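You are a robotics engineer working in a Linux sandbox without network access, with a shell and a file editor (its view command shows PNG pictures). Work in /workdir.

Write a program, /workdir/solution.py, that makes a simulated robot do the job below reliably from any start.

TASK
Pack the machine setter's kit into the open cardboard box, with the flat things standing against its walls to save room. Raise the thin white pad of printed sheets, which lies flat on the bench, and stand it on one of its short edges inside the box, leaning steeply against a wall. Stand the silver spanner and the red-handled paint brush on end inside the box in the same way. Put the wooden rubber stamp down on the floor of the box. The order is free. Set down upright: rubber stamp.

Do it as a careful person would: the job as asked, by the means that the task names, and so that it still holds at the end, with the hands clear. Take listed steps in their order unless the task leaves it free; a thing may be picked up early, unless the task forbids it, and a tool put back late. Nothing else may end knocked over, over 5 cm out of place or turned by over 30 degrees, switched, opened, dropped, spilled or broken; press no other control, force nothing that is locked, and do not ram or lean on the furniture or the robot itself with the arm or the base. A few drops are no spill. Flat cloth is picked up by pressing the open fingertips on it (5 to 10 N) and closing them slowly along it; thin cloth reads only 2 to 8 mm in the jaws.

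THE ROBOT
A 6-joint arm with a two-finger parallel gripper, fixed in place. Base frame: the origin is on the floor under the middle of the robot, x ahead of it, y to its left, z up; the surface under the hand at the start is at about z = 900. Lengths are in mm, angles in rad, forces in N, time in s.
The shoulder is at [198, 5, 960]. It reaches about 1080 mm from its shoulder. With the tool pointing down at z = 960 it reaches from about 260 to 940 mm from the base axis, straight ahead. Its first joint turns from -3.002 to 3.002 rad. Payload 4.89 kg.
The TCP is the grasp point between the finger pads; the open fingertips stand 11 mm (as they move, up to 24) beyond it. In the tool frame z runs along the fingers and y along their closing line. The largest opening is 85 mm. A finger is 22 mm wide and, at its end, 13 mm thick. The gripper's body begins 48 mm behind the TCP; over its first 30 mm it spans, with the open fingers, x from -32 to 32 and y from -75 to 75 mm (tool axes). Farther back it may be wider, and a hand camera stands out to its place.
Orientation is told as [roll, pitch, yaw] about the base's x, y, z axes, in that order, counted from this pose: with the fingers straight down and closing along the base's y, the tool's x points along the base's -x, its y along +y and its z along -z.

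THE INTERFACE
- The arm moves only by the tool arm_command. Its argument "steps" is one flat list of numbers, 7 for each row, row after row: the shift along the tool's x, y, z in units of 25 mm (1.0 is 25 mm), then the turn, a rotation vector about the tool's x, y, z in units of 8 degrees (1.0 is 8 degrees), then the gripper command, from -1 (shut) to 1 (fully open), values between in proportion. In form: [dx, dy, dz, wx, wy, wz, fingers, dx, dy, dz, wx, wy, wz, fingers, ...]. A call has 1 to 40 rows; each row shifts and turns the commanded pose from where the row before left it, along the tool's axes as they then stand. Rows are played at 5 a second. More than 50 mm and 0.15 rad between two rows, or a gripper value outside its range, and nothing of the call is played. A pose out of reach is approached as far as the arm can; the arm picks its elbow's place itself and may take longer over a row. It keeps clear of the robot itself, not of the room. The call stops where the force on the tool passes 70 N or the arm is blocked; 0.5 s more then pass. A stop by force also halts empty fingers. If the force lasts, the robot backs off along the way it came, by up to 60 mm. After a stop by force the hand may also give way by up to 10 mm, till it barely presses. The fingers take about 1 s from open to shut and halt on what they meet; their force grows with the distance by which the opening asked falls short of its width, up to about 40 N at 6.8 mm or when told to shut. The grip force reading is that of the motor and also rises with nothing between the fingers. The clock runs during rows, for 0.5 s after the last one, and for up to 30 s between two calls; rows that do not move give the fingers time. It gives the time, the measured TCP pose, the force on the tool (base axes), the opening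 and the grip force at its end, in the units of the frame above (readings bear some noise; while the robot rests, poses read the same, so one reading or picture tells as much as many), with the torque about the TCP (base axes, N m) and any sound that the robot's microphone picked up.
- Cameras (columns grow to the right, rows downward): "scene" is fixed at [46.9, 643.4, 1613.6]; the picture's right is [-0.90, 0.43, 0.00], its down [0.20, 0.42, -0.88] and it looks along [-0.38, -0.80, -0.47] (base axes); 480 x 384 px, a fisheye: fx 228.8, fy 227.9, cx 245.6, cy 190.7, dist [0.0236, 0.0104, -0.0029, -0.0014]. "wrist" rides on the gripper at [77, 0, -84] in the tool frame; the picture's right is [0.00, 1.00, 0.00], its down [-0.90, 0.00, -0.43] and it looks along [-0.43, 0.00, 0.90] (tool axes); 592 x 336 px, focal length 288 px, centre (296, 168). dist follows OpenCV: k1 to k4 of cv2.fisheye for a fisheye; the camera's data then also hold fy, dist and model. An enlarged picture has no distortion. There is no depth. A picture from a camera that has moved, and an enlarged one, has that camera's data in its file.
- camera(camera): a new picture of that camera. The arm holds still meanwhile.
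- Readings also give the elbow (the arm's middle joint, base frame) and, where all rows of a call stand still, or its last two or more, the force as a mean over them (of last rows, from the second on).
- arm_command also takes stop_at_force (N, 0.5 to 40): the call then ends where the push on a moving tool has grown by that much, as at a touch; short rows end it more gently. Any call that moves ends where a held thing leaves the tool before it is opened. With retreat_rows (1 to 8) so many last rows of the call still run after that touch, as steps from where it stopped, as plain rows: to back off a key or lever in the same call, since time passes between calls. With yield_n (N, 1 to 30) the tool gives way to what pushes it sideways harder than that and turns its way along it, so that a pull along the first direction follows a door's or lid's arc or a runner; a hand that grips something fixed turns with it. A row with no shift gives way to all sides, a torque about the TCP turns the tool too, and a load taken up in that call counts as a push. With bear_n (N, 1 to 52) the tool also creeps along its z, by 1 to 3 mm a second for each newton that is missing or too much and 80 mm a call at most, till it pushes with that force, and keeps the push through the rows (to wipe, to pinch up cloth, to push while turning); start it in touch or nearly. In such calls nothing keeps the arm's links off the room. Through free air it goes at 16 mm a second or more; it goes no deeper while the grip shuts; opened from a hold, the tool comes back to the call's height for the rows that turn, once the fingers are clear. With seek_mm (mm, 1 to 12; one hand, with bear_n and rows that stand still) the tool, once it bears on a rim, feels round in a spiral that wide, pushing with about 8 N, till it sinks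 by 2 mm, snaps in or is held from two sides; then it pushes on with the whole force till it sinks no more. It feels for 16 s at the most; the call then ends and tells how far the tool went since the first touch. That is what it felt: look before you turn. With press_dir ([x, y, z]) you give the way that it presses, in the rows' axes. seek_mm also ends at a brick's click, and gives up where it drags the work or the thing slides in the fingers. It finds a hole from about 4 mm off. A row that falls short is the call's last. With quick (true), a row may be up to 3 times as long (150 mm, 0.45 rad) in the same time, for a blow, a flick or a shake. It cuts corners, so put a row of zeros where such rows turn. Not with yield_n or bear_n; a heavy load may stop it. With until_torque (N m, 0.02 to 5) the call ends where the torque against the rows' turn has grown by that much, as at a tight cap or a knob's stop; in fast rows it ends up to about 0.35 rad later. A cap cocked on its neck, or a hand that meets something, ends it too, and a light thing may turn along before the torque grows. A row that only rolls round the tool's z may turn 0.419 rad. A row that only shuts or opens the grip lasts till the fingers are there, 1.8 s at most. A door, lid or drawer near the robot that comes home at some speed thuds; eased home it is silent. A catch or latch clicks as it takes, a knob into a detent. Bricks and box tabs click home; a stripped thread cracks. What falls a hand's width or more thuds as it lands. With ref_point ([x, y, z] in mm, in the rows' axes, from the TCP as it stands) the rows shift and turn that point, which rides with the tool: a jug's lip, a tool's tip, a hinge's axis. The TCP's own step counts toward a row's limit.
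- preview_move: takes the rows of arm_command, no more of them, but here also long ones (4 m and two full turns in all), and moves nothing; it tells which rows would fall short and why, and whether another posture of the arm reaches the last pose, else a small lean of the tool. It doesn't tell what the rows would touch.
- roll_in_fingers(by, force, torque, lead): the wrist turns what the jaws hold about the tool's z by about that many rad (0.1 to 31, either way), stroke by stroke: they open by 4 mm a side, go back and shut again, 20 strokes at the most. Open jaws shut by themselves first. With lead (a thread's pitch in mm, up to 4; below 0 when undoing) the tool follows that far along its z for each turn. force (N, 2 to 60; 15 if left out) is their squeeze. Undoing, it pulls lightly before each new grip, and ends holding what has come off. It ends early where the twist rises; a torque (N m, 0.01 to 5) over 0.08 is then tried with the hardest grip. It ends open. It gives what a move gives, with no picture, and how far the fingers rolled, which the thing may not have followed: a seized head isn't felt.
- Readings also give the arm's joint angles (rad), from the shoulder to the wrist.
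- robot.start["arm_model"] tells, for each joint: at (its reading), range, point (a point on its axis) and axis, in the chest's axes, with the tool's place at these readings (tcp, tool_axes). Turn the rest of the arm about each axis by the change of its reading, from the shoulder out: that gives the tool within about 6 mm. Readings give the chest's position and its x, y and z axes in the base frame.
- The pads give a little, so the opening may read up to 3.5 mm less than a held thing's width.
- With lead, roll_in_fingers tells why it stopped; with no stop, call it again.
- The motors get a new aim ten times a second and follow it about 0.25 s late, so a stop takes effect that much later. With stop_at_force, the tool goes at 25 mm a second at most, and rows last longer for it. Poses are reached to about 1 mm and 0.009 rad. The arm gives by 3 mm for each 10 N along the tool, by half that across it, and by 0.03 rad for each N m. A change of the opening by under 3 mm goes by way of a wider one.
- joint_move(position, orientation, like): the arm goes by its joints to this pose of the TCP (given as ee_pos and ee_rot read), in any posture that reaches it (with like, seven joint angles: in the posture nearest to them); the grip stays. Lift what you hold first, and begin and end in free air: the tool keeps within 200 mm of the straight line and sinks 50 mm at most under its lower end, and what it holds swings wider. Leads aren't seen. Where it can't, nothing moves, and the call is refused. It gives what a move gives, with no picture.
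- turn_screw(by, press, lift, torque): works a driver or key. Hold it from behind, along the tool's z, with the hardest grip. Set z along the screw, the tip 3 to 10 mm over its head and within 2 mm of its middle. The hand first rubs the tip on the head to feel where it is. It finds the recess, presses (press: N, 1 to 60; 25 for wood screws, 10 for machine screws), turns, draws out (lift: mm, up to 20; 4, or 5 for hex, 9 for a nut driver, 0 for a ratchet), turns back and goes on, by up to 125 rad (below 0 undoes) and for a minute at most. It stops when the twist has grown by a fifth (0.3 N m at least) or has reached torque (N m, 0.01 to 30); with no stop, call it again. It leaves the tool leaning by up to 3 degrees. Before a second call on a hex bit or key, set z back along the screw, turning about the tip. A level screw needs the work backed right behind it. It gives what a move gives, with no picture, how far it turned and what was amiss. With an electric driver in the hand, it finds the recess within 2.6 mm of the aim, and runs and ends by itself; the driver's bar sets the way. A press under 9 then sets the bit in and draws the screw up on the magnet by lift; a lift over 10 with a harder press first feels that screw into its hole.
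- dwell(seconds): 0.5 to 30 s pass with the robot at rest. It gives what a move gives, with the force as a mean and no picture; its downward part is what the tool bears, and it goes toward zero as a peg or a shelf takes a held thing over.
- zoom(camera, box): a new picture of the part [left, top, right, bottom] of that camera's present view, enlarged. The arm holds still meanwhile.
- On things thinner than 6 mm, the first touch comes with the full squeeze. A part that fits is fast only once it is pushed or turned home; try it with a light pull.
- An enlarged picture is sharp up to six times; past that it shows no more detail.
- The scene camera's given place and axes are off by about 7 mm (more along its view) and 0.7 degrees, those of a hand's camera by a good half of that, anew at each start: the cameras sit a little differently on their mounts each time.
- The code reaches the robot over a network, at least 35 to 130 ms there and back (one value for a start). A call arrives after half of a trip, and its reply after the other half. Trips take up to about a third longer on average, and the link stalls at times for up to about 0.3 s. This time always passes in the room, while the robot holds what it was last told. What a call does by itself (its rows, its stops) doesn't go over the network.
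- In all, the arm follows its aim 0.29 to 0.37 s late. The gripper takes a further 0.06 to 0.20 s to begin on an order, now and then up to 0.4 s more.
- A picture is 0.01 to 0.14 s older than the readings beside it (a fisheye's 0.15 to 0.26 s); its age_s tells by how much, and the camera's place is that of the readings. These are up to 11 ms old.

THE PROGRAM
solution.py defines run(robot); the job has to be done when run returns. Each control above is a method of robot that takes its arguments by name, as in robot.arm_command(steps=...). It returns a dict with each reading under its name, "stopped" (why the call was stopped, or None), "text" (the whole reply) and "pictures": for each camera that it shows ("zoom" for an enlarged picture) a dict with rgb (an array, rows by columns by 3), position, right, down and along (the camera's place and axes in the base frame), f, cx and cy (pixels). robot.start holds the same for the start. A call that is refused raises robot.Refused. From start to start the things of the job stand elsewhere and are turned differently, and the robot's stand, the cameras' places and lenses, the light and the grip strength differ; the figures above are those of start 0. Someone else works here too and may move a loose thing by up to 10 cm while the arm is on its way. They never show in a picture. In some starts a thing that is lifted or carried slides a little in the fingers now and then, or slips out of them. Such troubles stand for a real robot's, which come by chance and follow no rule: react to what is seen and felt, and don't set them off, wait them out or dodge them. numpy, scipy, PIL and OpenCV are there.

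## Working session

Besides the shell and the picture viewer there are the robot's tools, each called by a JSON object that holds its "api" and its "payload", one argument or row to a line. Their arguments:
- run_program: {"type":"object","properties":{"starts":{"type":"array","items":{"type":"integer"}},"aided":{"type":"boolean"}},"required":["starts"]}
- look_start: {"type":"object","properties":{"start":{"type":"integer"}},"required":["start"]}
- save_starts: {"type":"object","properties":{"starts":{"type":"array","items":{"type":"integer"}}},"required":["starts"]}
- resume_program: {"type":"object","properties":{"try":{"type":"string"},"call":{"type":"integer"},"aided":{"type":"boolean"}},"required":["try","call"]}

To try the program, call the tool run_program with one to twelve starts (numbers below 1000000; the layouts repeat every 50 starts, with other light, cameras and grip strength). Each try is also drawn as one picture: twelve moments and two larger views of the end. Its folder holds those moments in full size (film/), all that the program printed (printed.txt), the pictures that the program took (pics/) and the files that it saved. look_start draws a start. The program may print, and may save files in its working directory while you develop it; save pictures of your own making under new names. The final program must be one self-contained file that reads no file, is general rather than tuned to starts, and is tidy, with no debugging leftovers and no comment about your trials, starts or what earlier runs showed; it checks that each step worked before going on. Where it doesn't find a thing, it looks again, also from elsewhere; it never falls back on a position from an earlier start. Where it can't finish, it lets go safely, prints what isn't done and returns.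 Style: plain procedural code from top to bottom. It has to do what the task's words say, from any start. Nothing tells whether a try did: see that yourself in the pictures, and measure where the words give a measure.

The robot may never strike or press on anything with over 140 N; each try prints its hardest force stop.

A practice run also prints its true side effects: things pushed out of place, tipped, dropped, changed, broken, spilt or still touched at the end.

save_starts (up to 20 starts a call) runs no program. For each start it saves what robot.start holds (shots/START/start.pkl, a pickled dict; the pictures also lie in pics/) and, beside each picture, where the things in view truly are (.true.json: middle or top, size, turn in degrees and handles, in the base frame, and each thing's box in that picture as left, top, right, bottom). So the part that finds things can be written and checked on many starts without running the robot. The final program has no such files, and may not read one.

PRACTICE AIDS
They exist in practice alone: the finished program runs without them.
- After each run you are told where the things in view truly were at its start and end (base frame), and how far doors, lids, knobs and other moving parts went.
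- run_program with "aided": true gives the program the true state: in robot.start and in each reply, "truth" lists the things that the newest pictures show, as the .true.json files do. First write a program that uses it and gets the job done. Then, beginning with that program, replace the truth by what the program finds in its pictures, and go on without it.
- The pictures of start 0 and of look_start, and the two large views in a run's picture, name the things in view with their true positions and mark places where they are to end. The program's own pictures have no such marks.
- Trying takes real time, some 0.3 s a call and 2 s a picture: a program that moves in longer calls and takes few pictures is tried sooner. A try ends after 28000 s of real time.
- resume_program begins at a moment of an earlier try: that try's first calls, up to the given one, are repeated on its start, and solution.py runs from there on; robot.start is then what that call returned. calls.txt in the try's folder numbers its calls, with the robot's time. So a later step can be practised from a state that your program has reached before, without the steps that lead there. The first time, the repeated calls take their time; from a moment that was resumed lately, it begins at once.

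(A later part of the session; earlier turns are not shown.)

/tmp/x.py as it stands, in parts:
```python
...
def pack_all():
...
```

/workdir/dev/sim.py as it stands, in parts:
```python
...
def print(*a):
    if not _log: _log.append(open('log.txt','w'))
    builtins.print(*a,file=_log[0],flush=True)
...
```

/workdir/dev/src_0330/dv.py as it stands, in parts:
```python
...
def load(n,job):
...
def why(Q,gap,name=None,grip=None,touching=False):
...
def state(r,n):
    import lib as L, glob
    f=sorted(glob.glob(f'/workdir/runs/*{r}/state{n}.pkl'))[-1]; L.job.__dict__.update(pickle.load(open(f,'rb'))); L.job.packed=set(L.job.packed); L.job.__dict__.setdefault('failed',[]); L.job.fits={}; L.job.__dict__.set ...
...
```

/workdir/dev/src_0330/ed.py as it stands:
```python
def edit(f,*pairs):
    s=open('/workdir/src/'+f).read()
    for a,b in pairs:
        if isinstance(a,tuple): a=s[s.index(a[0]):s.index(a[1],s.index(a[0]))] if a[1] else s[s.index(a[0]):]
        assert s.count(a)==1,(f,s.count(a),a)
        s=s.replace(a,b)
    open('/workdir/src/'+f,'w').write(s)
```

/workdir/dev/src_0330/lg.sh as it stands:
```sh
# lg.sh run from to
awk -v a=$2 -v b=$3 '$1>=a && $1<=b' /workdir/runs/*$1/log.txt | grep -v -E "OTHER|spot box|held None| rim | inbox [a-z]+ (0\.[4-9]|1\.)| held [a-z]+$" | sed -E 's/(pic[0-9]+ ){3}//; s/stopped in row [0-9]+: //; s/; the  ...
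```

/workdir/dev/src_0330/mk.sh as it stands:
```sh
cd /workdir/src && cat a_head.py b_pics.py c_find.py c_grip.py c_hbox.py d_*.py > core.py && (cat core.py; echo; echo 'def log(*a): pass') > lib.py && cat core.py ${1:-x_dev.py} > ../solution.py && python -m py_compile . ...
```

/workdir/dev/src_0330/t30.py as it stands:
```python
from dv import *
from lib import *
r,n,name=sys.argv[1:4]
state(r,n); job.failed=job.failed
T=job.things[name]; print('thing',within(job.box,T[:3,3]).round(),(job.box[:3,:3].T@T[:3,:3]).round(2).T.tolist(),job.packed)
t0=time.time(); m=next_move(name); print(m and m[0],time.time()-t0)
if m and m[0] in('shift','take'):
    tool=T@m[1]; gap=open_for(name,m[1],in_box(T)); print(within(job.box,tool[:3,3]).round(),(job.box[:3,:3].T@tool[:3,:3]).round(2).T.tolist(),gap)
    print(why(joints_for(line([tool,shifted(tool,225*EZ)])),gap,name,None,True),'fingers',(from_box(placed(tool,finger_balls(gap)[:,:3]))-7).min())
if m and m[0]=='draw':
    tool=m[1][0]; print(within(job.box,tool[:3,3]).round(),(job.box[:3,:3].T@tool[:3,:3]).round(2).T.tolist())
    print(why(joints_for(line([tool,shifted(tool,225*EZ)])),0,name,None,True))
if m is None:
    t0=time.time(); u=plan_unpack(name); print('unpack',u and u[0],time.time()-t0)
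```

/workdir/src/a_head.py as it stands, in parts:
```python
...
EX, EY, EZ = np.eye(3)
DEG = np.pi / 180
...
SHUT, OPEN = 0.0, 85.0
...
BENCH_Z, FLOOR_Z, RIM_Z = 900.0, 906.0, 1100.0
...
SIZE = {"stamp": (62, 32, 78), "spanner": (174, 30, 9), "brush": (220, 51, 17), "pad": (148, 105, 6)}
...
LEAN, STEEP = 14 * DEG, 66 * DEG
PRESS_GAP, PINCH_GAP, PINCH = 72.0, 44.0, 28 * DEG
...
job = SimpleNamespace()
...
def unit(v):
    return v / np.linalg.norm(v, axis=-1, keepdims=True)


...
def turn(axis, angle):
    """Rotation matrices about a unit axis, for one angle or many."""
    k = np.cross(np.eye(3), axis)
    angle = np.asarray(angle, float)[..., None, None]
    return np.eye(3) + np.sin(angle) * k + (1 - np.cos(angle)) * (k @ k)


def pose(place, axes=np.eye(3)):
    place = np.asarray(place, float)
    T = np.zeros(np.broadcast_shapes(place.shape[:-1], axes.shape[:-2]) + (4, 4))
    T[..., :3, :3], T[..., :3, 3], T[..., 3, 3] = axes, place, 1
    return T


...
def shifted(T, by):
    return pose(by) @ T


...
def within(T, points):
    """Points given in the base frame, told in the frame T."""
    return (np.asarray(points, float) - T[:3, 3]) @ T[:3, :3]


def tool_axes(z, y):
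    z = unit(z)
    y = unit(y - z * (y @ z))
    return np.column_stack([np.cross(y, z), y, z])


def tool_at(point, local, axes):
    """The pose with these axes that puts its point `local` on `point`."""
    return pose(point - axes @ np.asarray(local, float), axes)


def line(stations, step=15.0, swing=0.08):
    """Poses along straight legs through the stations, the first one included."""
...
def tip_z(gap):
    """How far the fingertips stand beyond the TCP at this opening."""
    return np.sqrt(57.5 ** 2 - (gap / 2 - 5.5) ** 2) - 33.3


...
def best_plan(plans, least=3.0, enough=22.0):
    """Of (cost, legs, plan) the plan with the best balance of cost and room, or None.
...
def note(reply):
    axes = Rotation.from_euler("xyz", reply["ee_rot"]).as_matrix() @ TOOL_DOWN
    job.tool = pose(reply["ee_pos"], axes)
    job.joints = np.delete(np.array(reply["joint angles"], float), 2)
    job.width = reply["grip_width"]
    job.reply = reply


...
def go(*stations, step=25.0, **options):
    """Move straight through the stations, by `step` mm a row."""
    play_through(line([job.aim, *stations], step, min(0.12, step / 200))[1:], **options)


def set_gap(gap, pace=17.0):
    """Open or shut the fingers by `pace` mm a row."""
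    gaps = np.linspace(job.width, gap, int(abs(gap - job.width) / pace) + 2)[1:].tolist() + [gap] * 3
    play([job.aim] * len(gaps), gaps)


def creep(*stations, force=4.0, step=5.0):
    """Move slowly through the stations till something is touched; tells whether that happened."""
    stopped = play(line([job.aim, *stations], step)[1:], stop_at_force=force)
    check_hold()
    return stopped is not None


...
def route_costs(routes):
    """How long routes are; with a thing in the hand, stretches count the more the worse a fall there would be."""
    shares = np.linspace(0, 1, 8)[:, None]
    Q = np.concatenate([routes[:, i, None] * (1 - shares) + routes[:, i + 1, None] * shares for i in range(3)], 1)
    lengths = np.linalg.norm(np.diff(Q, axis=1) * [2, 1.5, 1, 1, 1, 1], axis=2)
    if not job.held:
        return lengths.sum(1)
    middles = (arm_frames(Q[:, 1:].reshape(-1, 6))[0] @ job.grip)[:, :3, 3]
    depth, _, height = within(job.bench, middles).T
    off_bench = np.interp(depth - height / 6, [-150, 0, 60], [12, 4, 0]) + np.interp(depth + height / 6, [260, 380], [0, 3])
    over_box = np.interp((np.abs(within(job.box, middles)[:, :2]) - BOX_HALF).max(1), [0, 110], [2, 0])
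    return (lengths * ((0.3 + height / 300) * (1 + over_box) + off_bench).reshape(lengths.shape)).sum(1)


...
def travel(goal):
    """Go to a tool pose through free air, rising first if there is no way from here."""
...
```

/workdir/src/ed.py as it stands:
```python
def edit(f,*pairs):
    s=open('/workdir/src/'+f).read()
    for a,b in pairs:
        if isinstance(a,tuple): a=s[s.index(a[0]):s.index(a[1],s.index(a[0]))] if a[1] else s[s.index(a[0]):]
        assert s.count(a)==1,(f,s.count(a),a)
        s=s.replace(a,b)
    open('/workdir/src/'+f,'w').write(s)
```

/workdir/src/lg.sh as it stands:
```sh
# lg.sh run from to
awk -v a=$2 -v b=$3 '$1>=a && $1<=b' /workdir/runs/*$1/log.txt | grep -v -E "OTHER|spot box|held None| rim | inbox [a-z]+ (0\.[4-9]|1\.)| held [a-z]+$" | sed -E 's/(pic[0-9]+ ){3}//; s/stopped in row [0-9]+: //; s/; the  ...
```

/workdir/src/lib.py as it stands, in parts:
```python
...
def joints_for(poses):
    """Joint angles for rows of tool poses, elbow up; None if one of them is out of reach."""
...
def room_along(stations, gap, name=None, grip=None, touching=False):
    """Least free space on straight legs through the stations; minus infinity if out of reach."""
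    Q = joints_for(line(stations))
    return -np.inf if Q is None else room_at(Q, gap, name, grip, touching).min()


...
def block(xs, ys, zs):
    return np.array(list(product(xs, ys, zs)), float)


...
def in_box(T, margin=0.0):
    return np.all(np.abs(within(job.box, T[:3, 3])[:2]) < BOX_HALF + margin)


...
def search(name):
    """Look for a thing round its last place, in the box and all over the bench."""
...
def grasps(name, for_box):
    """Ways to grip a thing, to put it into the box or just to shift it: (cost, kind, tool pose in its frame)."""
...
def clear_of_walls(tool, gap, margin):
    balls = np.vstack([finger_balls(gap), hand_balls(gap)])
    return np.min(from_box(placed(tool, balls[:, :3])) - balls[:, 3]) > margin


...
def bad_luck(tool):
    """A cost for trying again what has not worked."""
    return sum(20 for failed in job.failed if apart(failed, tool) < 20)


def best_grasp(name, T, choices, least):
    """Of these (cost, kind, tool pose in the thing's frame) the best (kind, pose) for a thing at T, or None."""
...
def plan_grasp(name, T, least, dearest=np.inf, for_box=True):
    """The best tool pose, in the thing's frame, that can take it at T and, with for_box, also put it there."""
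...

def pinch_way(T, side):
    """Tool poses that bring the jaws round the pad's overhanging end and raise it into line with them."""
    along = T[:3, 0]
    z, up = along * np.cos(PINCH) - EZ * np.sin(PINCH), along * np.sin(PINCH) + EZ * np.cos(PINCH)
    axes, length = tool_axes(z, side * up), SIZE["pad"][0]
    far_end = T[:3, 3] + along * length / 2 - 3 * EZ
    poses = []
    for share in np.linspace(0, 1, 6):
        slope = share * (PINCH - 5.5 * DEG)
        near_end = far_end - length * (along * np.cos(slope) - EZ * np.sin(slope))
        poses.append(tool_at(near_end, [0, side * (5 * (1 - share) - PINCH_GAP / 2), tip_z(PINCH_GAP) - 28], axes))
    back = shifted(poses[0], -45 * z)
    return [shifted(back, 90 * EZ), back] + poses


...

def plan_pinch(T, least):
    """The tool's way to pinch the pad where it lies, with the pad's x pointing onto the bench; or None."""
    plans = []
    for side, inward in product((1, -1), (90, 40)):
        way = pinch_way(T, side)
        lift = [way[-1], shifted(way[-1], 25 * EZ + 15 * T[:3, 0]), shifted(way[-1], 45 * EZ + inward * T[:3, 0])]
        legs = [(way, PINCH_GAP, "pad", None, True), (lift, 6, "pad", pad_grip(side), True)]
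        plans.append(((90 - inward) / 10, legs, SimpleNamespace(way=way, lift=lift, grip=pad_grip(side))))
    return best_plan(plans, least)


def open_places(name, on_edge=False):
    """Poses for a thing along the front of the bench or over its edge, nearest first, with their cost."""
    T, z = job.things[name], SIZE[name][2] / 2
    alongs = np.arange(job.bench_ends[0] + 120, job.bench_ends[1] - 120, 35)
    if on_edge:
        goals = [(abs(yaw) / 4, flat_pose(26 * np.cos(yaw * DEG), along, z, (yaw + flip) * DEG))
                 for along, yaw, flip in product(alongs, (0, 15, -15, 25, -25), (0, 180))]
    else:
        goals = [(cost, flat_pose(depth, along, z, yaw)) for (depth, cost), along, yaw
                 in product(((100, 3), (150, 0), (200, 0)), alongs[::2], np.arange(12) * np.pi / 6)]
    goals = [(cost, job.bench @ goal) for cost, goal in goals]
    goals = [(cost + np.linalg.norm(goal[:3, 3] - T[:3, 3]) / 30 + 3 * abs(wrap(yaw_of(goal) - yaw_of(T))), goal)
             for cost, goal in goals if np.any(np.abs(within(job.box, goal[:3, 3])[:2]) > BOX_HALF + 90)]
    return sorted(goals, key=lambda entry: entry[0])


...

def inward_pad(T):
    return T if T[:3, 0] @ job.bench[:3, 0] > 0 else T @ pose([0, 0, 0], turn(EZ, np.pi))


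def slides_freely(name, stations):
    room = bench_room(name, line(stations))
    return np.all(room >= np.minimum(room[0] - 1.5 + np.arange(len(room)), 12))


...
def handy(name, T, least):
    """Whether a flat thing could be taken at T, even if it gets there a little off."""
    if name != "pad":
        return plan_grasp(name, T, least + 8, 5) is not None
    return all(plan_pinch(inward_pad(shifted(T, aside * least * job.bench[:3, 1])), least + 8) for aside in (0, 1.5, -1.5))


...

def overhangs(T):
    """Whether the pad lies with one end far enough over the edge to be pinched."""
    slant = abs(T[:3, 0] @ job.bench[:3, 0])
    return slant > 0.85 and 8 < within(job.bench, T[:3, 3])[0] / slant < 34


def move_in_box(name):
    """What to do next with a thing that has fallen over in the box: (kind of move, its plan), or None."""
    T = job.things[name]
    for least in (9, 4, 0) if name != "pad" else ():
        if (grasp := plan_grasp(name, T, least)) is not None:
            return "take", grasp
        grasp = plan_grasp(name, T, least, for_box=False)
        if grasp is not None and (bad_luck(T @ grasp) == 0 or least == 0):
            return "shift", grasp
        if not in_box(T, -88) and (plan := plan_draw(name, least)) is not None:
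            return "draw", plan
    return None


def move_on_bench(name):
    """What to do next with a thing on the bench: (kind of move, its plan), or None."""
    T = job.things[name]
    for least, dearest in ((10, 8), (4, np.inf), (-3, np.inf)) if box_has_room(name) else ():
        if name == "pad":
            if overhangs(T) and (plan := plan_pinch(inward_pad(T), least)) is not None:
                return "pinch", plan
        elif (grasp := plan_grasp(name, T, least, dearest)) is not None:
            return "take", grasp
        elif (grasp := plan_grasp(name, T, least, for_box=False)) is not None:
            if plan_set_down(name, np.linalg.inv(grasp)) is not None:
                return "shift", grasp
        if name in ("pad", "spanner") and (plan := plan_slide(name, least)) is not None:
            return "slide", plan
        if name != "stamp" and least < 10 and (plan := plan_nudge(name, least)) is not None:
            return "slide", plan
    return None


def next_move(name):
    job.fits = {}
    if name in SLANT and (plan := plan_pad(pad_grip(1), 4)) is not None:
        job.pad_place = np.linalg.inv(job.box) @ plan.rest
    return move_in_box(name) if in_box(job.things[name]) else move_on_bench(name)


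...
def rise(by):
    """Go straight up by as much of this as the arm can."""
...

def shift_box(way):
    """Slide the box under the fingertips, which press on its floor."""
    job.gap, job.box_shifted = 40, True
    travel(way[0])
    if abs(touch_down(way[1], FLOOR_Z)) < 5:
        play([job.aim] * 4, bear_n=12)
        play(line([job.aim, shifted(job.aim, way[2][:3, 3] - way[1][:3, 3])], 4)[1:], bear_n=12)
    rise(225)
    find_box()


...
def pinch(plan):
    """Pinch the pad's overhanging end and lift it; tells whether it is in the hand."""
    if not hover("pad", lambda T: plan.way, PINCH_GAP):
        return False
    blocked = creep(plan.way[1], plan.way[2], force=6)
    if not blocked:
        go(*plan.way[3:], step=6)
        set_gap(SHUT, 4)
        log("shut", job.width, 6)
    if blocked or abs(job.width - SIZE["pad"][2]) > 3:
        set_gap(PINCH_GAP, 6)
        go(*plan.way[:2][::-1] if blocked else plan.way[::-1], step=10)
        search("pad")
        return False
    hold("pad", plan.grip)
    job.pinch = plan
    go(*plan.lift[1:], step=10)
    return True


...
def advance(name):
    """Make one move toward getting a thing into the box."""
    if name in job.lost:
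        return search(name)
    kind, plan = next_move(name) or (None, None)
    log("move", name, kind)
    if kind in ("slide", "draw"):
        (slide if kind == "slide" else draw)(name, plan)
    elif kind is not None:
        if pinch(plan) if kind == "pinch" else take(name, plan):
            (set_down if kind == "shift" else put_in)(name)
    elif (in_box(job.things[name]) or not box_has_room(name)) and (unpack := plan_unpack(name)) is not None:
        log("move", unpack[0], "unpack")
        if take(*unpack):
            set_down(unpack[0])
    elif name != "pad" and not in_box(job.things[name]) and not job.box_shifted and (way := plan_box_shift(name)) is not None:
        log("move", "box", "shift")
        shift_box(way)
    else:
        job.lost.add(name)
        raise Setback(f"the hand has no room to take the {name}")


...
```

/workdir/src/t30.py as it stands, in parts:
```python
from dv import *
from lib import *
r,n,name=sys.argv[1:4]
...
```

View /workdir/tmp.png

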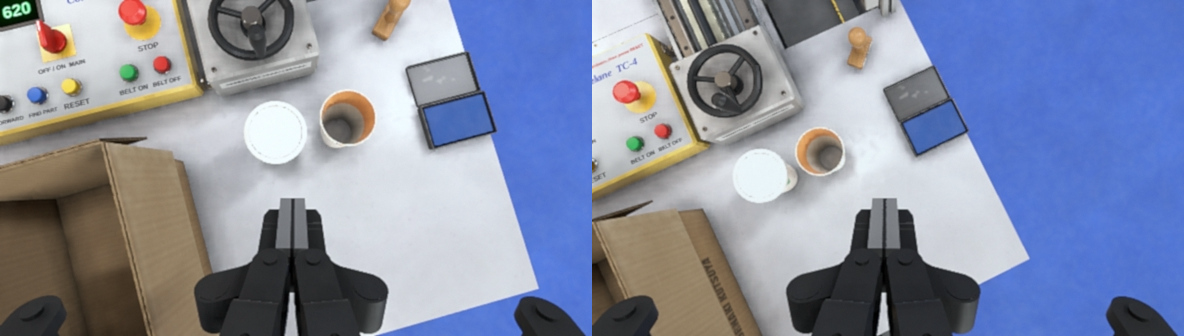

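```bash
cd /workdir/src; cat > /tmp/e1.py <<'EOF'
import sys; sys.path.insert(0,'/workdir/src')
from ed import edit
edit('a_head.py',('np.interp(depth - height / 6, [-150, 0, 60], [12, 4, 0])','np.interp(depth - height / 3, [-150, 0, 60], [12, 4, 0])'))
edit('d_2plan.py',
(('def pinch_way','def open_places'),'''def pinch_way(T, side, dip, aside):
    """Tool poses that bring the jaws, pointing `dip` below level, round the pad's free end and raise it into line."""
    along = unit(T[:3, 0] * [1, 1, 0])
    z, up = along * np.cos(dip) - EZ * np.sin(dip), along * np.sin(dip) + EZ * np.cos(dip)
    axes, length = tool_axes(z, side * up), SIZE["pad"][0]
    far_end = T[:3, 3] + T[:3, 0] * length / 2 - 3 * EZ + aside * axes[:, 0]
    poses, first = [], np.arcsin(-T[2, 0])
    for share, slope in zip(np.linspace(0, 1, 6), np.linspace(first, max(first, dip - 5.5 * DEG), 6)):
        near_end = far_end - length * (along * np.cos(slope) - EZ * np.sin(slope))
        poses.append(tool_at(near_end, [0, side * (5 * (1 - share) - PINCH_GAP / 2), tip_z(PINCH_GAP) - 28], axes))
    back = shifted(poses[0], -45 * z)
    return [shifted(back, (150 if in_box(T) else 90) * EZ), back] + poses


def pad_grip(side, aside=0):
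    return pose([-aside, 0, 73.5], np.column_stack([EZ, side * EX, side * EY]))


def plan_pinch(T, least):
    """The tool's way to pinch the pad's end, over the bench's edge or propped up in the box; or None."""
    boxed, plans = in_box(T), []
    if T[:3, 0] @ (-EZ if boxed else job.bench[:3, 0]) < 0:
        T = T @ pose([0, 0, 0], turn(EZ, np.pi))
    if boxed:
        dips = [dip for dip in np.arange(50, 91, 5) * DEG if -0.1 < dip + np.arcsin(T[2, 0]) < 0.82]
        choices = [(dip * 8 + abs(aside) / 10, dip, aside, 0, 170) for dip, aside in product(dips, (0, 20, -20, 36, -36))]
    else:
        choices = [(0, PINCH, 0, 90, 45), (5, PINCH, 0, 40, 45)]
    for side, (cost, dip, aside, inward, high) in product((1, -1), choices):
        way, grip = pinch_way(T, side, dip, aside), pad_grip(side, aside)
        lift = [shifted(way[-1], up * EZ + on * T[:3, 0]) for up, on in ((0, 0), (25, min(inward, 15)), (high, inward))]
        if not boxed or all(clear_of_walls(tool, PINCH_GAP, 2) for tool in way):
            legs = [(way, PINCH_GAP, "pad", None, True), (lift, 6, "pad", None if boxed else grip, True)]
            plans.append((cost + bad_luck(way[2]), legs, SimpleNamespace(way=way, lift=lift, grip=grip)))
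    return best_plan(plans, least)


'''),
(('def inward_pad','def slides_freely'),''),
('plan_pinch(inward_pad(shifted(T, aside * least * job.bench[:3, 1])), least + 8)','plan_pinch(shifted(T, aside * least * job.bench[:3, 1]), least + 8)'),
('plan_pinch(inward_pad(T), least)','plan_pinch(T, least)'),
('''def overhangs(T):''','''def plan_prop(name, least):
    """How to push the foot of a thing that leans too flat toward its wall, with the shut fingers; or None."""
    T, length = job.things[name], SIZE[name][0]
    up = T[:3, 0] * np.sign(T[2, 0])
    if up[2] < np.sin(40 * DEG) or in_box(shifted(T, up * length / 2), -25):
        return None
    out, foot = unit(up * [1, 1, 0]), (T[:3, 3] - up * length / 2) * [1, 1, 0] + (FLOOR_Z + 2) * EZ
    push = min(length * (up @ out - np.sin(LEAN)), 45)
    plans = []
    for tilt, azimuth, spin in product((0, 10, 18, 28), np.arange(8) * np.pi / 4, np.arange(4) * np.pi / 2):
        axes = turn(turn(EZ, azimuth) @ out, tilt * DEG) @ tool_axes(-EZ, turn(EZ, spin) @ out)
        corners = block((-11, 11), (-13, 13), [tip_z(SHUT)]) @ axes.T
        touch = pose(foot - tip_z(SHUT) * axes[:, 2] * [1, 1, 0] - corners[:, 2].min() * EZ, axes)
        touch = shifted(touch, -out * (np.ptp(corners @ out) / 2 + 3))
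        start, end = shifted(touch, -14 * out), shifted(touch, push * out)
        if clear_of_walls(start, SHUT, least) and clear_of_walls(end, SHUT, least):
            legs = [([shifted(start, 225 * EZ), start], SHUT, None, None, True), ([start, end], SHUT, name, None, True)]
            plans.append((tilt / 5 + bad_luck(start), legs, [start, end]))
    return best_plan(plans, least, 14)


def overhangs(T):'''),
(('''    for least in (9, 4, 0) if name != "pad" else ():''','''        if (grasp := plan_grasp(name, T, least)) is not None:
            return "take", grasp
        grasp ='''),'''    for least in (9, 4, 0):
        if name != "stamp" and (plan := plan_prop(name, least)) is not None:
            return "prop", plan
        if name == "pad":
            if T[2, 0] ** 2 > 0.04 > T[2, 1] ** 2 and (plan := plan_pinch(T, least)) is not None:
                return "pinch", plan
            continue
'''))
edit('d_3act.py',
('''def shift_box(way):''','''def prop(name, way):
    """Push the foot of a leaning thing toward the wall."""
    job.gap = SHUT
    travel(shifted(way[0], 225 * EZ))
    if not creep(way[0], force=3):
        creep(way[1], force=4, step=3)
        go(way[0], step=10)
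    else:
        job.failed.append(way[0])
    rise(225)
    search(name)


def shift_box(way):'''),
('''    if kind in ("slide", "draw"):
        (slide if kind == "slide" else draw)(name, plan)
''','''    if kind in ("slide", "draw", "prop"):
        {"slide": slide, "draw": draw, "prop": prop}[kind](name, plan)
'''),
('''        set_gap(PINCH_GAP, 6)
''','''        job.failed.append(plan.way[2])
        set_gap(PINCH_GAP, 6)
'''))
EOF
python /tmp/e1.py; sh mk.sh; grep -n inward_pad core.py; cat > q.py <<'EOF'
from dv import *
from lib import *
state('035_start157',78); t0=time.time(); m=next_move('brush'); print(m and m[0],time.time()-t0)
if m: print([within(job.box,T[:3,3]).round() for T in m[1]],(job.box[:3,:3].T@m[1][0][:3,:3]).round(2).T.tolist(),within(job.box,job.things['brush'][:3,3]))
state('033_start137',132); print(job.things.keys(),job.lost,job.packed); T=job.things['pad']; print(within(job.box,T[:3,3]).round(),(job.box[:3,:3].T@T[:3,:3]).round(2).T.tolist(),within(job.box,job.things['stamp'][:3,3]).round())
t0=time.time(); m=next_move('pad'); print(m and m[0],time.time()-t0)
if m: print([within(job.box,T[:3,3]).round() for T in m[1].way],(job.box[:3,:3].T@m[1].way[0][:3,:3]).round(2).T.tolist(),m[1].grip[:3,3])
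EOF
python q.py; python t7.py 0 5 | grep pad;  grep -E "call1[0-3][0-9]" /workdir/runs/033_start137/log.txt | cut -c1-130
```

```text
None 1.205049753189087
dict_keys(['stamp', 'spanner', 'brush', 'pad']) {'pad'} {'stamp', 'brush'}
[-33.   4.  55.] [[0.79, -0.0, 0.62], [0.03, 1.0, -0.04], [-0.62, 0.05, 0.78]] [ 5. -0. 45.]
pinch 0.2885017395019531
[array([ 22., -32., 290.]), array([ 22., -32., 140.]), array([  7., -32.,  97.]), array([ -3., -32., 108.]), array([-14., -32., 118.]), array([-25., -32., 127.]), array([-38., -32., 134.]), array([-51., -32., 141.])] [[0.01, 1.0, 0.0], [0.94, -0.0, -0.34], [-0.34, 0.0, -0.94]] [36.   0.  73.5]
0 pad (74.0, 294.0, -109) slide 72.0 (0, 0, 'up') 2 (26.0, 320.0, -180) pinch  place [106.   0.] 4.5
5 pad (63.0, 352.0, 12) slide 72.0 (0, 0, 'up') 2 (26.0, 367.0, 0) pinch  place [106.   0.] 2.7
 291.2 call102 STOP stopped in row 1: the held thing left the tool; the commanded pose is now the measured one [] rows 1 p [405.0,
 294.5 move pad pinch call105
 339.3 call112 SLIP pad [-0.3 -0.7 72.7] -> [ -5.5  27.1 298.2] w 0.0 tilt 94 since 22.1 z 1279.1
 339.3 setback pad the pad slipped out of the fingers call112
 340.2 call113 STOP stopped in row 2: the held thing left the tool; the commanded pose is now the measured one [] rows 7 p [507.0,
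 376.4 move pad None call132
 376.4 setback pad the hand has no room to take the pad call132
```

```bash
cd /workdir/src; cat > q.py <<'EOF'
from dv import *
from lib import *
state('035_start157',78); name='brush'; T,length=job.things[name],220
up = T[:3, 0] * np.sign(T[2, 0]); print(within(job.box,T[:3,3]+np.outer((-110,110),up)).round(),within(job.box,job.things['stamp'][:3,3]).round())
out, foot = unit(up * [1, 1, 0]), (T[:3, 3] - up * length / 2) * [1, 1, 0] + (FLOOR_Z + 2) * EZ
push = min(length * (up @ out - np.sin(LEAN)), 45); res=[]
for tilt, azimuth, spin in product((0, 10, 18, 28), np.arange(8) * np.pi / 4, np.arange(4) * np.pi / 2):
    axes = turn(turn(EZ, azimuth) @ out, tilt * DEG) @ tool_axes(-EZ, turn(EZ, spin) @ out)
    corners = block((-11, 11), (-13, 13), [tip_z(SHUT)]) @ axes.T
    touch = pose(foot - tip_z(SHUT) * axes[:, 2] * [1, 1, 0] - corners[:, 2].min() * EZ, axes)
    touch = shifted(touch, -out * (np.ptp(corners @ out) / 2 + 3))
    start, end = shifted(touch, -14 * out), shifted(touch, push * out)
    a,b=room_along([shifted(start, 225 * EZ), start], SHUT, None, None, True), room_along([start, end], SHUT, name, None, True)
    res.append((min(a,b),tilt,round(azimuth/DEG),round(spin/DEG),why(joints_for(line([shifted(start, 225 * EZ), start])),0,None,None,True),why(joints_for(line([start,end])),0,name,None,True)))
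for r in sorted(res,key=lambda r:-r[0])[:5]: print(r)
EOF
python q.py
```

```text
[[ 91.   2.  11.]
 [116. -97. 206.]] [-0. -0. 45.]
(np.float64(-13.655416258336416), 10, 315, 180, 'box -14 row 12/17 [  0.  63. -86.  13.] at [297.  -1. 168.] total -14', 'box -14 row 0/5 [  0.  63. -86.  13.] at [297.  -1. 111.] total -14')
(np.float64(-15.374657956394394), 0, 0, 180, 'other -15 row 16/17 [  0. -63. -44.  13.] at [ 343. -132.   76.] total -15', 'box -9 row 4/5 [   0.    0. -110.   42.] at [ 342. -128.  142.] total -9')
(np.float64(-15.374657956394394), 0, 45, 180, 'other -15 row 16/17 [  0. -63. -44.  13.] at [ 343. -132.   76.] total -15', 'box -9 row 4/5 [   0.    0. -110.   42.] at [ 342. -128.  142.] total -9')
(np.float64(-15.374657956394394), 0, 90, 180, 'other -15 row 16/17 [  0. -63. -44.  13.] at [ 343. -132.   76.] total -15', 'box -9 row 4/5 [   0.    0. -110.   42.] at [ 342. -128.  142.] total -9')
(np.float64(-15.374657956394394), 0, 135, 180, 'other -15 row 16/17 [  0. -63. -44.  13.] at [ 343. -132.   76.] total -15', 'box -9 row 4/5 [   0.    0. -110.   42.] at [ 342. -128.  142.] total -9')
```

```bash
cd /workdir/src; python t30.py 035_start157 78 brush; cat x_res.py | head -3; cat > x_res2.py <<'EOF'

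def _run(robot):
    job.__dict__.update(pickle.load(open('/workdir/runs/%s/state%d.pkl'%RES,'rb')),robot=robot); note(robot.start)
    job.__dict__.setdefault('box_shifted',False); job.lost=set(job.lost)
    exec(PRE)
    print(pack_all())
EOF
cat > res.sh <<'EOF'
# res.sh run call [python line]: build a program that goes on from that state
(cat x_dev.py x_res2.py; echo "RES=('$1',$2); PRE='''$3'''") > /tmp/x.py; sh mk.sh /tmp/x.py
EOF
sh res.sh 035_start157 78
```

```text
thing [103. -48. 108.] [[-0.11, 0.45, -0.89], [-0.95, -0.31, -0.03], [-0.29, 0.84, 0.46]] {'stamp'}
None 1.5954954624176025
unpack None 0.3425023555755615

def _run(robot):
    job.__dict__.update(pickle.load(open('/workdir/runs/029_start123/state130.pkl','rb')),robot=robot); note(robot.start)
```

```bash
cd /workdir/src; sed -i "s/^state('035_start157',78);/state('035_start157',78); job.things.pop('stamp');/; s/,within(job.box,job.things\['stamp'\]\[:3,3\]).round())/)/" q.py; python q.py; cat >> q.py <<'EOF'
state('035_start157',78); print(best_grasp('stamp', job.things['stamp'], grasps('stamp', True), 3) is not None)
EOF
python q.py | tail -1
```

```text
[[ 91.   2.  11.]
 [116. -97. 206.]]
(np.float64(-13.655416258336416), 10, 315, 180, 'box -14 row 12/17 [  0.  63. -86.  13.] at [297.  -1. 168.] total -14', 'box -14 row 0/5 [  0.  63. -86.  13.] at [297.  -1. 111.] total -14')
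(np.float64(-15.374657956394394), 0, 0, 180, 'other -15 row 16/17 [  0. -63. -44.  13.] at [ 343. -132.   76.] total -15', 'box -9 row 4/5 [   0.    0. -110.   42.] at [ 342. -128.  142.] total -9')
(np.float64(-15.374657956394394), 0, 45, 180, 'other -15 row 16/17 [  0. -63. -44.  13.] at [ 343. -132.   76.] total -15', 'box -9 row 4/5 [   0.    0. -110.   42.] at [ 342. -128.  142.] total -9')
(np.float64(-15.374657956394394), 0, 90, 180, 'other -15 row 16/17 [  0. -63. -44.  13.] at [ 343. -132.   76.] total -15', 'box -9 row 4/5 [   0.    0. -110.   42.] at [ 342. -128.  142.] total -9')
(np.float64(-15.374657956394394), 0, 135, 180, 'other -15 row 16/17 [  0. -63. -44.  13.] at [ 343. -132.   76.] total -15', 'box -9 row 4/5 [   0.    0. -110.   42.] at [ 342. -128.  142.] total -9')
True
```

```bash
cd /workdir/src; cat > q.py <<'EOF'
from dv import *
from lib import *
for pop in (0,1):
  state('035_start157',78); name='brush'; T,length=job.things[name],220
  if pop: job.things.pop('stamp')
  up = T[:3, 0] * np.sign(T[2, 0])
  out, foot = unit(up * [1, 1, 0]), (T[:3, 3] - up * length / 2) * [1, 1, 0] + (FLOOR_Z + 2) * EZ
  push = 32; res=[]
  for tilt, azimuth, spin in product((10, 18, 26), np.arange(8) * np.pi / 4, np.arange(12) * np.pi / 6):
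    axes = turn(turn(EZ, azimuth) @ out, tilt * DEG) @ tool_axes(-EZ, turn(EZ, spin) @ out)
    corners = block((-11, 11), (-13, 13), [tip_z(SHUT)]) @ axes.T
    touch = pose(foot - tip_z(SHUT) * axes[:, 2] * [1, 1, 0] - corners[:, 2].min() * EZ, axes)
    touch = shifted(touch, -out * (np.ptp(corners @ out) / 2 + 3))
    start, end = shifted(touch, -12 * out), shifted(touch, push * out)
    a,b=room_along([shifted(start, 225 * EZ), start], SHUT, None, None, True), room_along([start, end], SHUT, name, None, True)
    res.append((round(min(a,b)),tilt,round(azimuth/DEG),round(spin/DEG),why(joints_for(line([shifted(start, 225 * EZ), start])),0,None,None,True),why(joints_for(line([start,end])),0,name,None,True)))
  for r in sorted(res,key=lambda r:-r[0])[:3]: print(r)
EOF
python q.py
```

```text
Traceback (most recent call last):
  File "/workdir/src/q.py", line 16, in <module>
    res.append((round(min(a,b)),tilt,round(azimuth/DEG),round(spin/DEG),why(joints_for(line([shifted(start, 225 * EZ), start])),0,None,None,True),why(joints_for(line([start,end])),0,name,None,True)))
                ~~~~~^^^^^^^^^^
OverflowError: cannot convert float infinity to integer
```

```bash
cd /workdir/src; sed -i 's/round(min(a,b))/round(max(min(a,b),-99))/' q.py; python q.py
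```

```text
(1, 10, 45, 150, 'other 2 row 16/17 [  0. -63. -44.  13.] at [ 305. -140.   67.] total 2', 'box 1 row 3/4 [  0. -63. -86.  13.] at [ 312. -188.  108.] total 1')
(-3, 10, 0, 150, 'box -3 row 9/16 [  0.  63. -44.  13.] at [333. -12. 173.] total -3', 'box -3 row 0/4 [  0.  63. -44.  13.] at [333. -12.  83.] total -3')
(-9, 10, 0, 120, 'box -7 row 11/17 [ 82.   0. -97.  22.] at [251. -16. 193.] total -7', 'box -9 row 3/4 [  0.  63. -44.  13.] at [371. -72.  87.] total -9')
(1, 10, 45, 150, 'other 2 row 16/17 [  0. -63. -44.  13.] at [ 305. -140.   67.] total 2', 'box 1 row 3/4 [  0. -63. -86.  13.] at [ 312. -188.  108.] total 1')
(-3, 10, 0, 150, 'box -3 row 9/16 [  0.  63. -44.  13.] at [333. -12. 173.] total -3', 'box -3 row 0/4 [  0.  63. -44.  13.] at [333. -12.  83.] total -3')
(-9, 10, 0, 120, 'box -7 row 11/17 [ 82.   0. -97.  22.] at [251. -16. 193.] total -7', 'box -9 row 3/4 [  0.  63. -44.  13.] at [371. -72.  87.] total -9')
```

```bash
cd /workdir/src; cat > /tmp/e1.py <<'EOF'
import sys; sys.path.insert(0,'/workdir/src')
from ed import edit
edit('d_2plan.py',
('np.sin(LEAN)), 45)','np.sin(LEAN)), 32)'),
('''product((0, 10, 18, 28), np.arange(8) * np.pi / 4, np.arange(4) * np.pi / 2):''','''product((6, 12, 19, 27), np.arange(8) * np.pi / 4, np.arange(12) * np.pi / 6):'''),
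('shifted(touch, -14 * out)','shifted(touch, -12 * out)'),
('plan_prop(name, least)) is not None','plan_prop(name, least - 4)) is not None'))
EOF
python /tmp/e1.py; sh res.sh 035_start157 78 'MOST_MOVES=3'; python t30.py 035_start157 78 brush; sed -i 's/    exec(PRE)/    exec(PRE,globals())/' x_res2.py;  sh res.sh 035_start157 78 'ORDER=("stamp","brush")'
```

```text
thing [103. -48. 108.] [[-0.11, 0.45, -0.89], [-0.95, -0.31, -0.03], [-0.29, 0.84, 0.46]] {'stamp'}
prop 2.106299638748169
```

{"api": "resume_program", "payload": {
  "try": "035_start157",
  "call": 78,
  "aided": true
}}

```text
start 157: the program ran to its end; ended at 285 s after 26 calls; force stops 0; side effects: none; picture: runs/037_start157/film.png
truly, at the start (base frame, mm): pad of moulding recipe sheets middle [480.0, -272.0, 903.0], turned 112.0 degrees; open cardboard box middle [369.0, -515.0, 1000.0], turned -45.0 degrees; spanner middle [950.0, 134.0, 904.0], turned 51.0 degrees; paint brush middle [680.0, -16.0, 908.0], turned -135.0 degrees; rubber stamp middle [61.0, -810.0, 939.0], turned 29.0 degrees; carton top [370.0, -511.0, 906.0], turned -45.0 degrees
truly, at the end (base frame, mm): pad of moulding recipe sheets middle [480.0, -272.0, 903.0], turned 112.0 degrees; open cardboard box middle [371.0, -525.0, 1000.0], turned -47.0 degrees; spanner middle [950.0, 134.0, 904.0], turned 51.0 degrees; paint brush middle [399.0, -643.0, 1011.0], turned 61.0 degrees; rubber stamp middle [372.0, -522.0, 945.0], turned -49.0 degrees; carton top [372.0, -522.0, 906.0], turned -47.0 degrees; cup lid middle [289.0, -791.0, 1004.0], turned -130.0 degrees; yellow reset key middle [528.0, -691.0, 952.0], slid to -0.0 (shut 0.0, open 3.0); blue find part key middle [564.0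, -655.0, 952.0], slid to -0.0 (shut 0.0, open 3.0); black forward key middle [599.0, -620.0, 952.0], slid to -0.0 (shut 0.0, open 3.0); green belt on key middle [468.0, -751.0, 952.0], slid to -0.0 (shut 0.0, open 3.0); white back key middle [634.0, -585.0, 952.0], slid to -0.0 (shut 0.0, open 3.0); red belt off key middle [433.0, -786.0, 952.0], slid to -0.0 (shut 0.0, open 3.0); plastic cup middle [642.0, -472.0, 953.0], turned -150.0 degrees; plastic cup middle [289.0, -791.0, 953.0], turned -130.0 degrees; red main switch middle [587.0, -735.0, 957.0], turned to 0.0 degrees (shut -90.0, open 0.0)
truly, parts that move: tester ram slides from 0 (shut) to 58 (open) mm: 0 at the start, 0 to 0 on the way, 0 at the end; kitchen scale tare button slides from 0 (shut) to 2 (open) mm: -0 at the start, -0 to -0 on the way, -0 at the end; green test key slides from 0 (shut) to 3 (open) mm: -0 at the start, -0 to -0 on the way, -0 at the end; yellow reset key slides from 0 (shut) to 3 (open) mm: -0 at the start, -0 to -0 on the way, -0 at the end; green belt on key slides from 0 (shut) to 3 (open) mm: -0 at the start, -0 to -0 on the way, -0 at the end; blue find part key slides from 0 (shut) to 3 (open) mm: -0 at the start, -0 to -0 on the way, -0 at the end; feed handwheel turns from 0 (shut) to 360 (open) degrees: -0 at the start, -0 to -0 on the way, -0 at the end; red belt off key slides from 0 (shut) to 3 (open) mm: -0 at the start, -0 to -0 on the way, -0 at the end
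{}
2 packed
```

```bash
cd /workdir/src; sh lg.sh 037_start157 0 999 150; sh res.sh 033_start137 132 'ORDER=("stamp","brush","pad")'
```

```text
 226 deep brush 0.70 [405.7 -618.3 1007.1 y64.1] pic4 err [-1.9 2.7] 3.1 tilt 63 my 62 dz 1 pic4
 226 move brush prop call10
 275 MOVED box [ 369. -515. 1000.] -45.00 -> [ 371. -525. 1000.] -47.00 tilt 0 pic5
 275 MOVED brush [ 409. -618. 1006.] 61.00 -> [ 399. -643. 1011.] 61.00 tilt 71 pic5
 275 MOVED stamp [ 370. -512. 945.] -47.00 -> [ 372. -522. 945.] -49.00 tilt 0 pic5
 285 deep brush 0.60 [395.9 -644.4 1010.6 y62.9] pic9 err [-2.7 2. ] 1.9 tilt 71 my 71 dz -0 pic9
 285 cpu 42.56
 285 TRUE {'pad': (0, [900.0, 906.0]), 'spanner': (1, [898.0, 909.0]), 'brush': (71, [904.0, 1118.0]), 'stamp': (0, [906.0, 984.0])}
```

{"api": "resume_program", "payload": {
  "try": "033_start137",
  "call": 132,
  "aided": true
}}

```text
start 137: the program ran to its end; ended at 478 s after 44 calls; force stops 0; side effects: none; picture: runs/038_start137/film.png
truly, at the start (base frame, mm): pad of moulding recipe sheets middle [477.0, 206.0, 903.0], turned 50.0 degrees; open cardboard box middle [525.0, -99.0, 1000.0], turned 81.0 degrees; spanner middle [463.0, 616.0, 904.0], turned -38.0 degrees; paint brush middle [592.0, 461.0, 908.0], turned -24.0 degrees; rubber stamp middle [497.0, -627.0, 939.0], turned 178.0 degrees; carton top [522.0, -101.0, 906.0], turned 81.0 degrees
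truly, at the end (base frame, mm): pad of moulding recipe sheets middle [566.0, -132.0, 918.0], turned 82.0 degrees; open cardboard box middle [526.0, -99.0, 1000.0], turned 82.0 degrees; spanner middle [463.0, 616.0, 904.0], turned -38.0 degrees; paint brush middle [538.0, 3.0, 1014.0], turned -98.0 degrees; rubber stamp middle [504.0, -86.0, 945.0], turned 66.0 degrees; carton top [523.0, -100.0, 906.0], turned 82.0 degrees
truly, parts that move: tester ram slides from 0 (shut) to 58 (open) mm: 0 at the start, 0 to 0 on the way, 0 at the end; kitchen scale tare button slides from 0 (shut) to 2 (open) mm: -0 at the start, -0 to -0 on the way, -0 at the end; feed handwheel turns from 0 (shut) to 360 (open) degrees: -0 at the start, -0 to -0 on the way, -0 at the end; yellow reset key slides from 0 (shut) to 3 (open) mm: -0 at the start, -0 to -0 on the way, -0 at the end; green belt on key slides from 0 (shut) to 3 (open) mm: -0 at the start, -0 to -0 on the way, -0 at the end; blue find part key slides from 0 (shut) to 3 (open) mm: -0 at the start, -0 to -0 on the way, -0 at the end; red belt off key slides from 0 (shut) to 3 (open) mm: -0 at the start, -0 to -0 on the way, -0 at the end; black forward key slides from 0 (shut) to 3 (open) mm: -0 at the start, -0 to -0 on the way, -0 at the end
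{'pad': Setback('the hand has no room to take the pad')}
 389.2 setback pad the hand has no room to take the pad call10
 414.2 setback pad the hand has no room to take the pad call21
 439.5 setback pad the hand has no room to take the pad call32
 464.3 setback pad the hand has no room to take the pad call43
2 packed
```

```bash
cd /workdir/src; ls; wc -l *.py | tail -60; sh lg.sh 038_start137 0 999 | cut -c1-220 | tail -50
```

```text
a_head.py
b_pics.py
c_find.py
c_grip.py
c_hbox.py
core.py
d_1know.py
d_2plan.py
d_3act.py
dv.py
ed.py
lg.sh
lib.py
mk.sh
prep.py
prep2.py
prep3.py
q.py
res.sh
st.py
t.py
t10.py
t11.py
t12.py
t13.py
t14.py
t15.py
t16.py
t17.py
t18.py
t19.py
t20.py
t21.py
t22.py
t23.py
t24.py
t25.py
t26.py
t27.py
t28.py
t29.py
t3.py
t30.py
t31.py
t32.py
t33.py
t34.py
t35.py
t36.py
t37.py
t4.py
t5.py
t6.py
t7.py
t8.py
t9.py
v1.py
v10.py
v11.py
v12.py
v13.py
v14.py
v15.py
v2.py
v3.py
v4.py
v5.py
v6.py
v7.py
v8.py
v9.py
x_data.py
x_dev.py
x_drift.py
x_drop.py
x_drop0.py
x_drop2.py
x_hand.py
x_mast.py
x_prev.py
x_probe.py
x_res.py
x_res2.py
x_survey.py
    14 t14.py
    14 t15.py
    13 t16.py
     9 t17.py
    18 t18.py
    12 t19.py
    27 t20.py
    17 t21.py
     6 t22.py
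    11 t23.py
    14 t24.py
    14 t25.py
    18 t26.py
    17 t27.py
    20 t28.py
    24 t29.py
    16 t3.py
    14 t30.py
     8 t31.py
    15 t32.py
    34 t33.py
    15 t34.py
    26 t35.py
    17 t36.py
    15 t37.py
     6 t4.py
    17 t5.py
    19 t6.py
    21 t7.py
     7 t8.py
     7 t9.py
    20 v1.py
    11 v10.py
    14 v11.py
    14 v12.py
    17 v13.py
    14 v14.py
    19 v15.py
    10 v2.py
    18 v3.py
    13 v4.py
     7 v5.py
     9 v6.py
    14 v7.py
    17 v8.py
    13 v9.py
    19 x_data.py
    80 x_dev.py
    17 x_drift.py
    16 x_drop.py
    21 x_drop0.py
    28 x_drop2.py
    20 x_hand.py
    20 x_mast.py
    22 x_prev.py
    42 x_probe.py
    15 x_res.py
     6 x_res2.py
    14 x_survey.py
  8250 total
 389 deep pad 0.92 [563.1 -129.9 927.7 y82.2] pic4 err [1.7 3.2] 0.2 tilt 170 my 22 dz 10 pic4
 389 move pad None call10
 389 setback pad the hand has no room to take the pad call10
 414 deep pad 0.93 [562.1 -130.0 925.6 y-98.0] pic9 err [1.4 4.1] -180.0 tilt 170 my 19 dz 8 pic9
 414 move pad None call21
 414 setback pad the hand has no room to take the pad call21
 439 deep pad 0.93 [562.7 -129.6 927.0 y82.0] pic14 err [1.9 3.6] 0.0 tilt 170 my 21 dz 9 pic14
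 439 move pad None call32
 439 setback pad the hand has no room to take the pad call32
 464 deep pad 0.94 [562.6 -130.0 926.0 y-97.8] pic19 err [1.5 3.7] -179.8 tilt 170 my 20 dz 8 pic19
 464 move pad None call43
 464 setback pad the hand has no room to take the pad call43
 477 cpu 59.55
 477 TRUE {'pad': (170, [906.0, 930.0]), 'spanner': (1, [898.0, 909.0]), 'brush': (78, [905.0, 1124.0]), 'stamp': (0, [906.0, 984.
```

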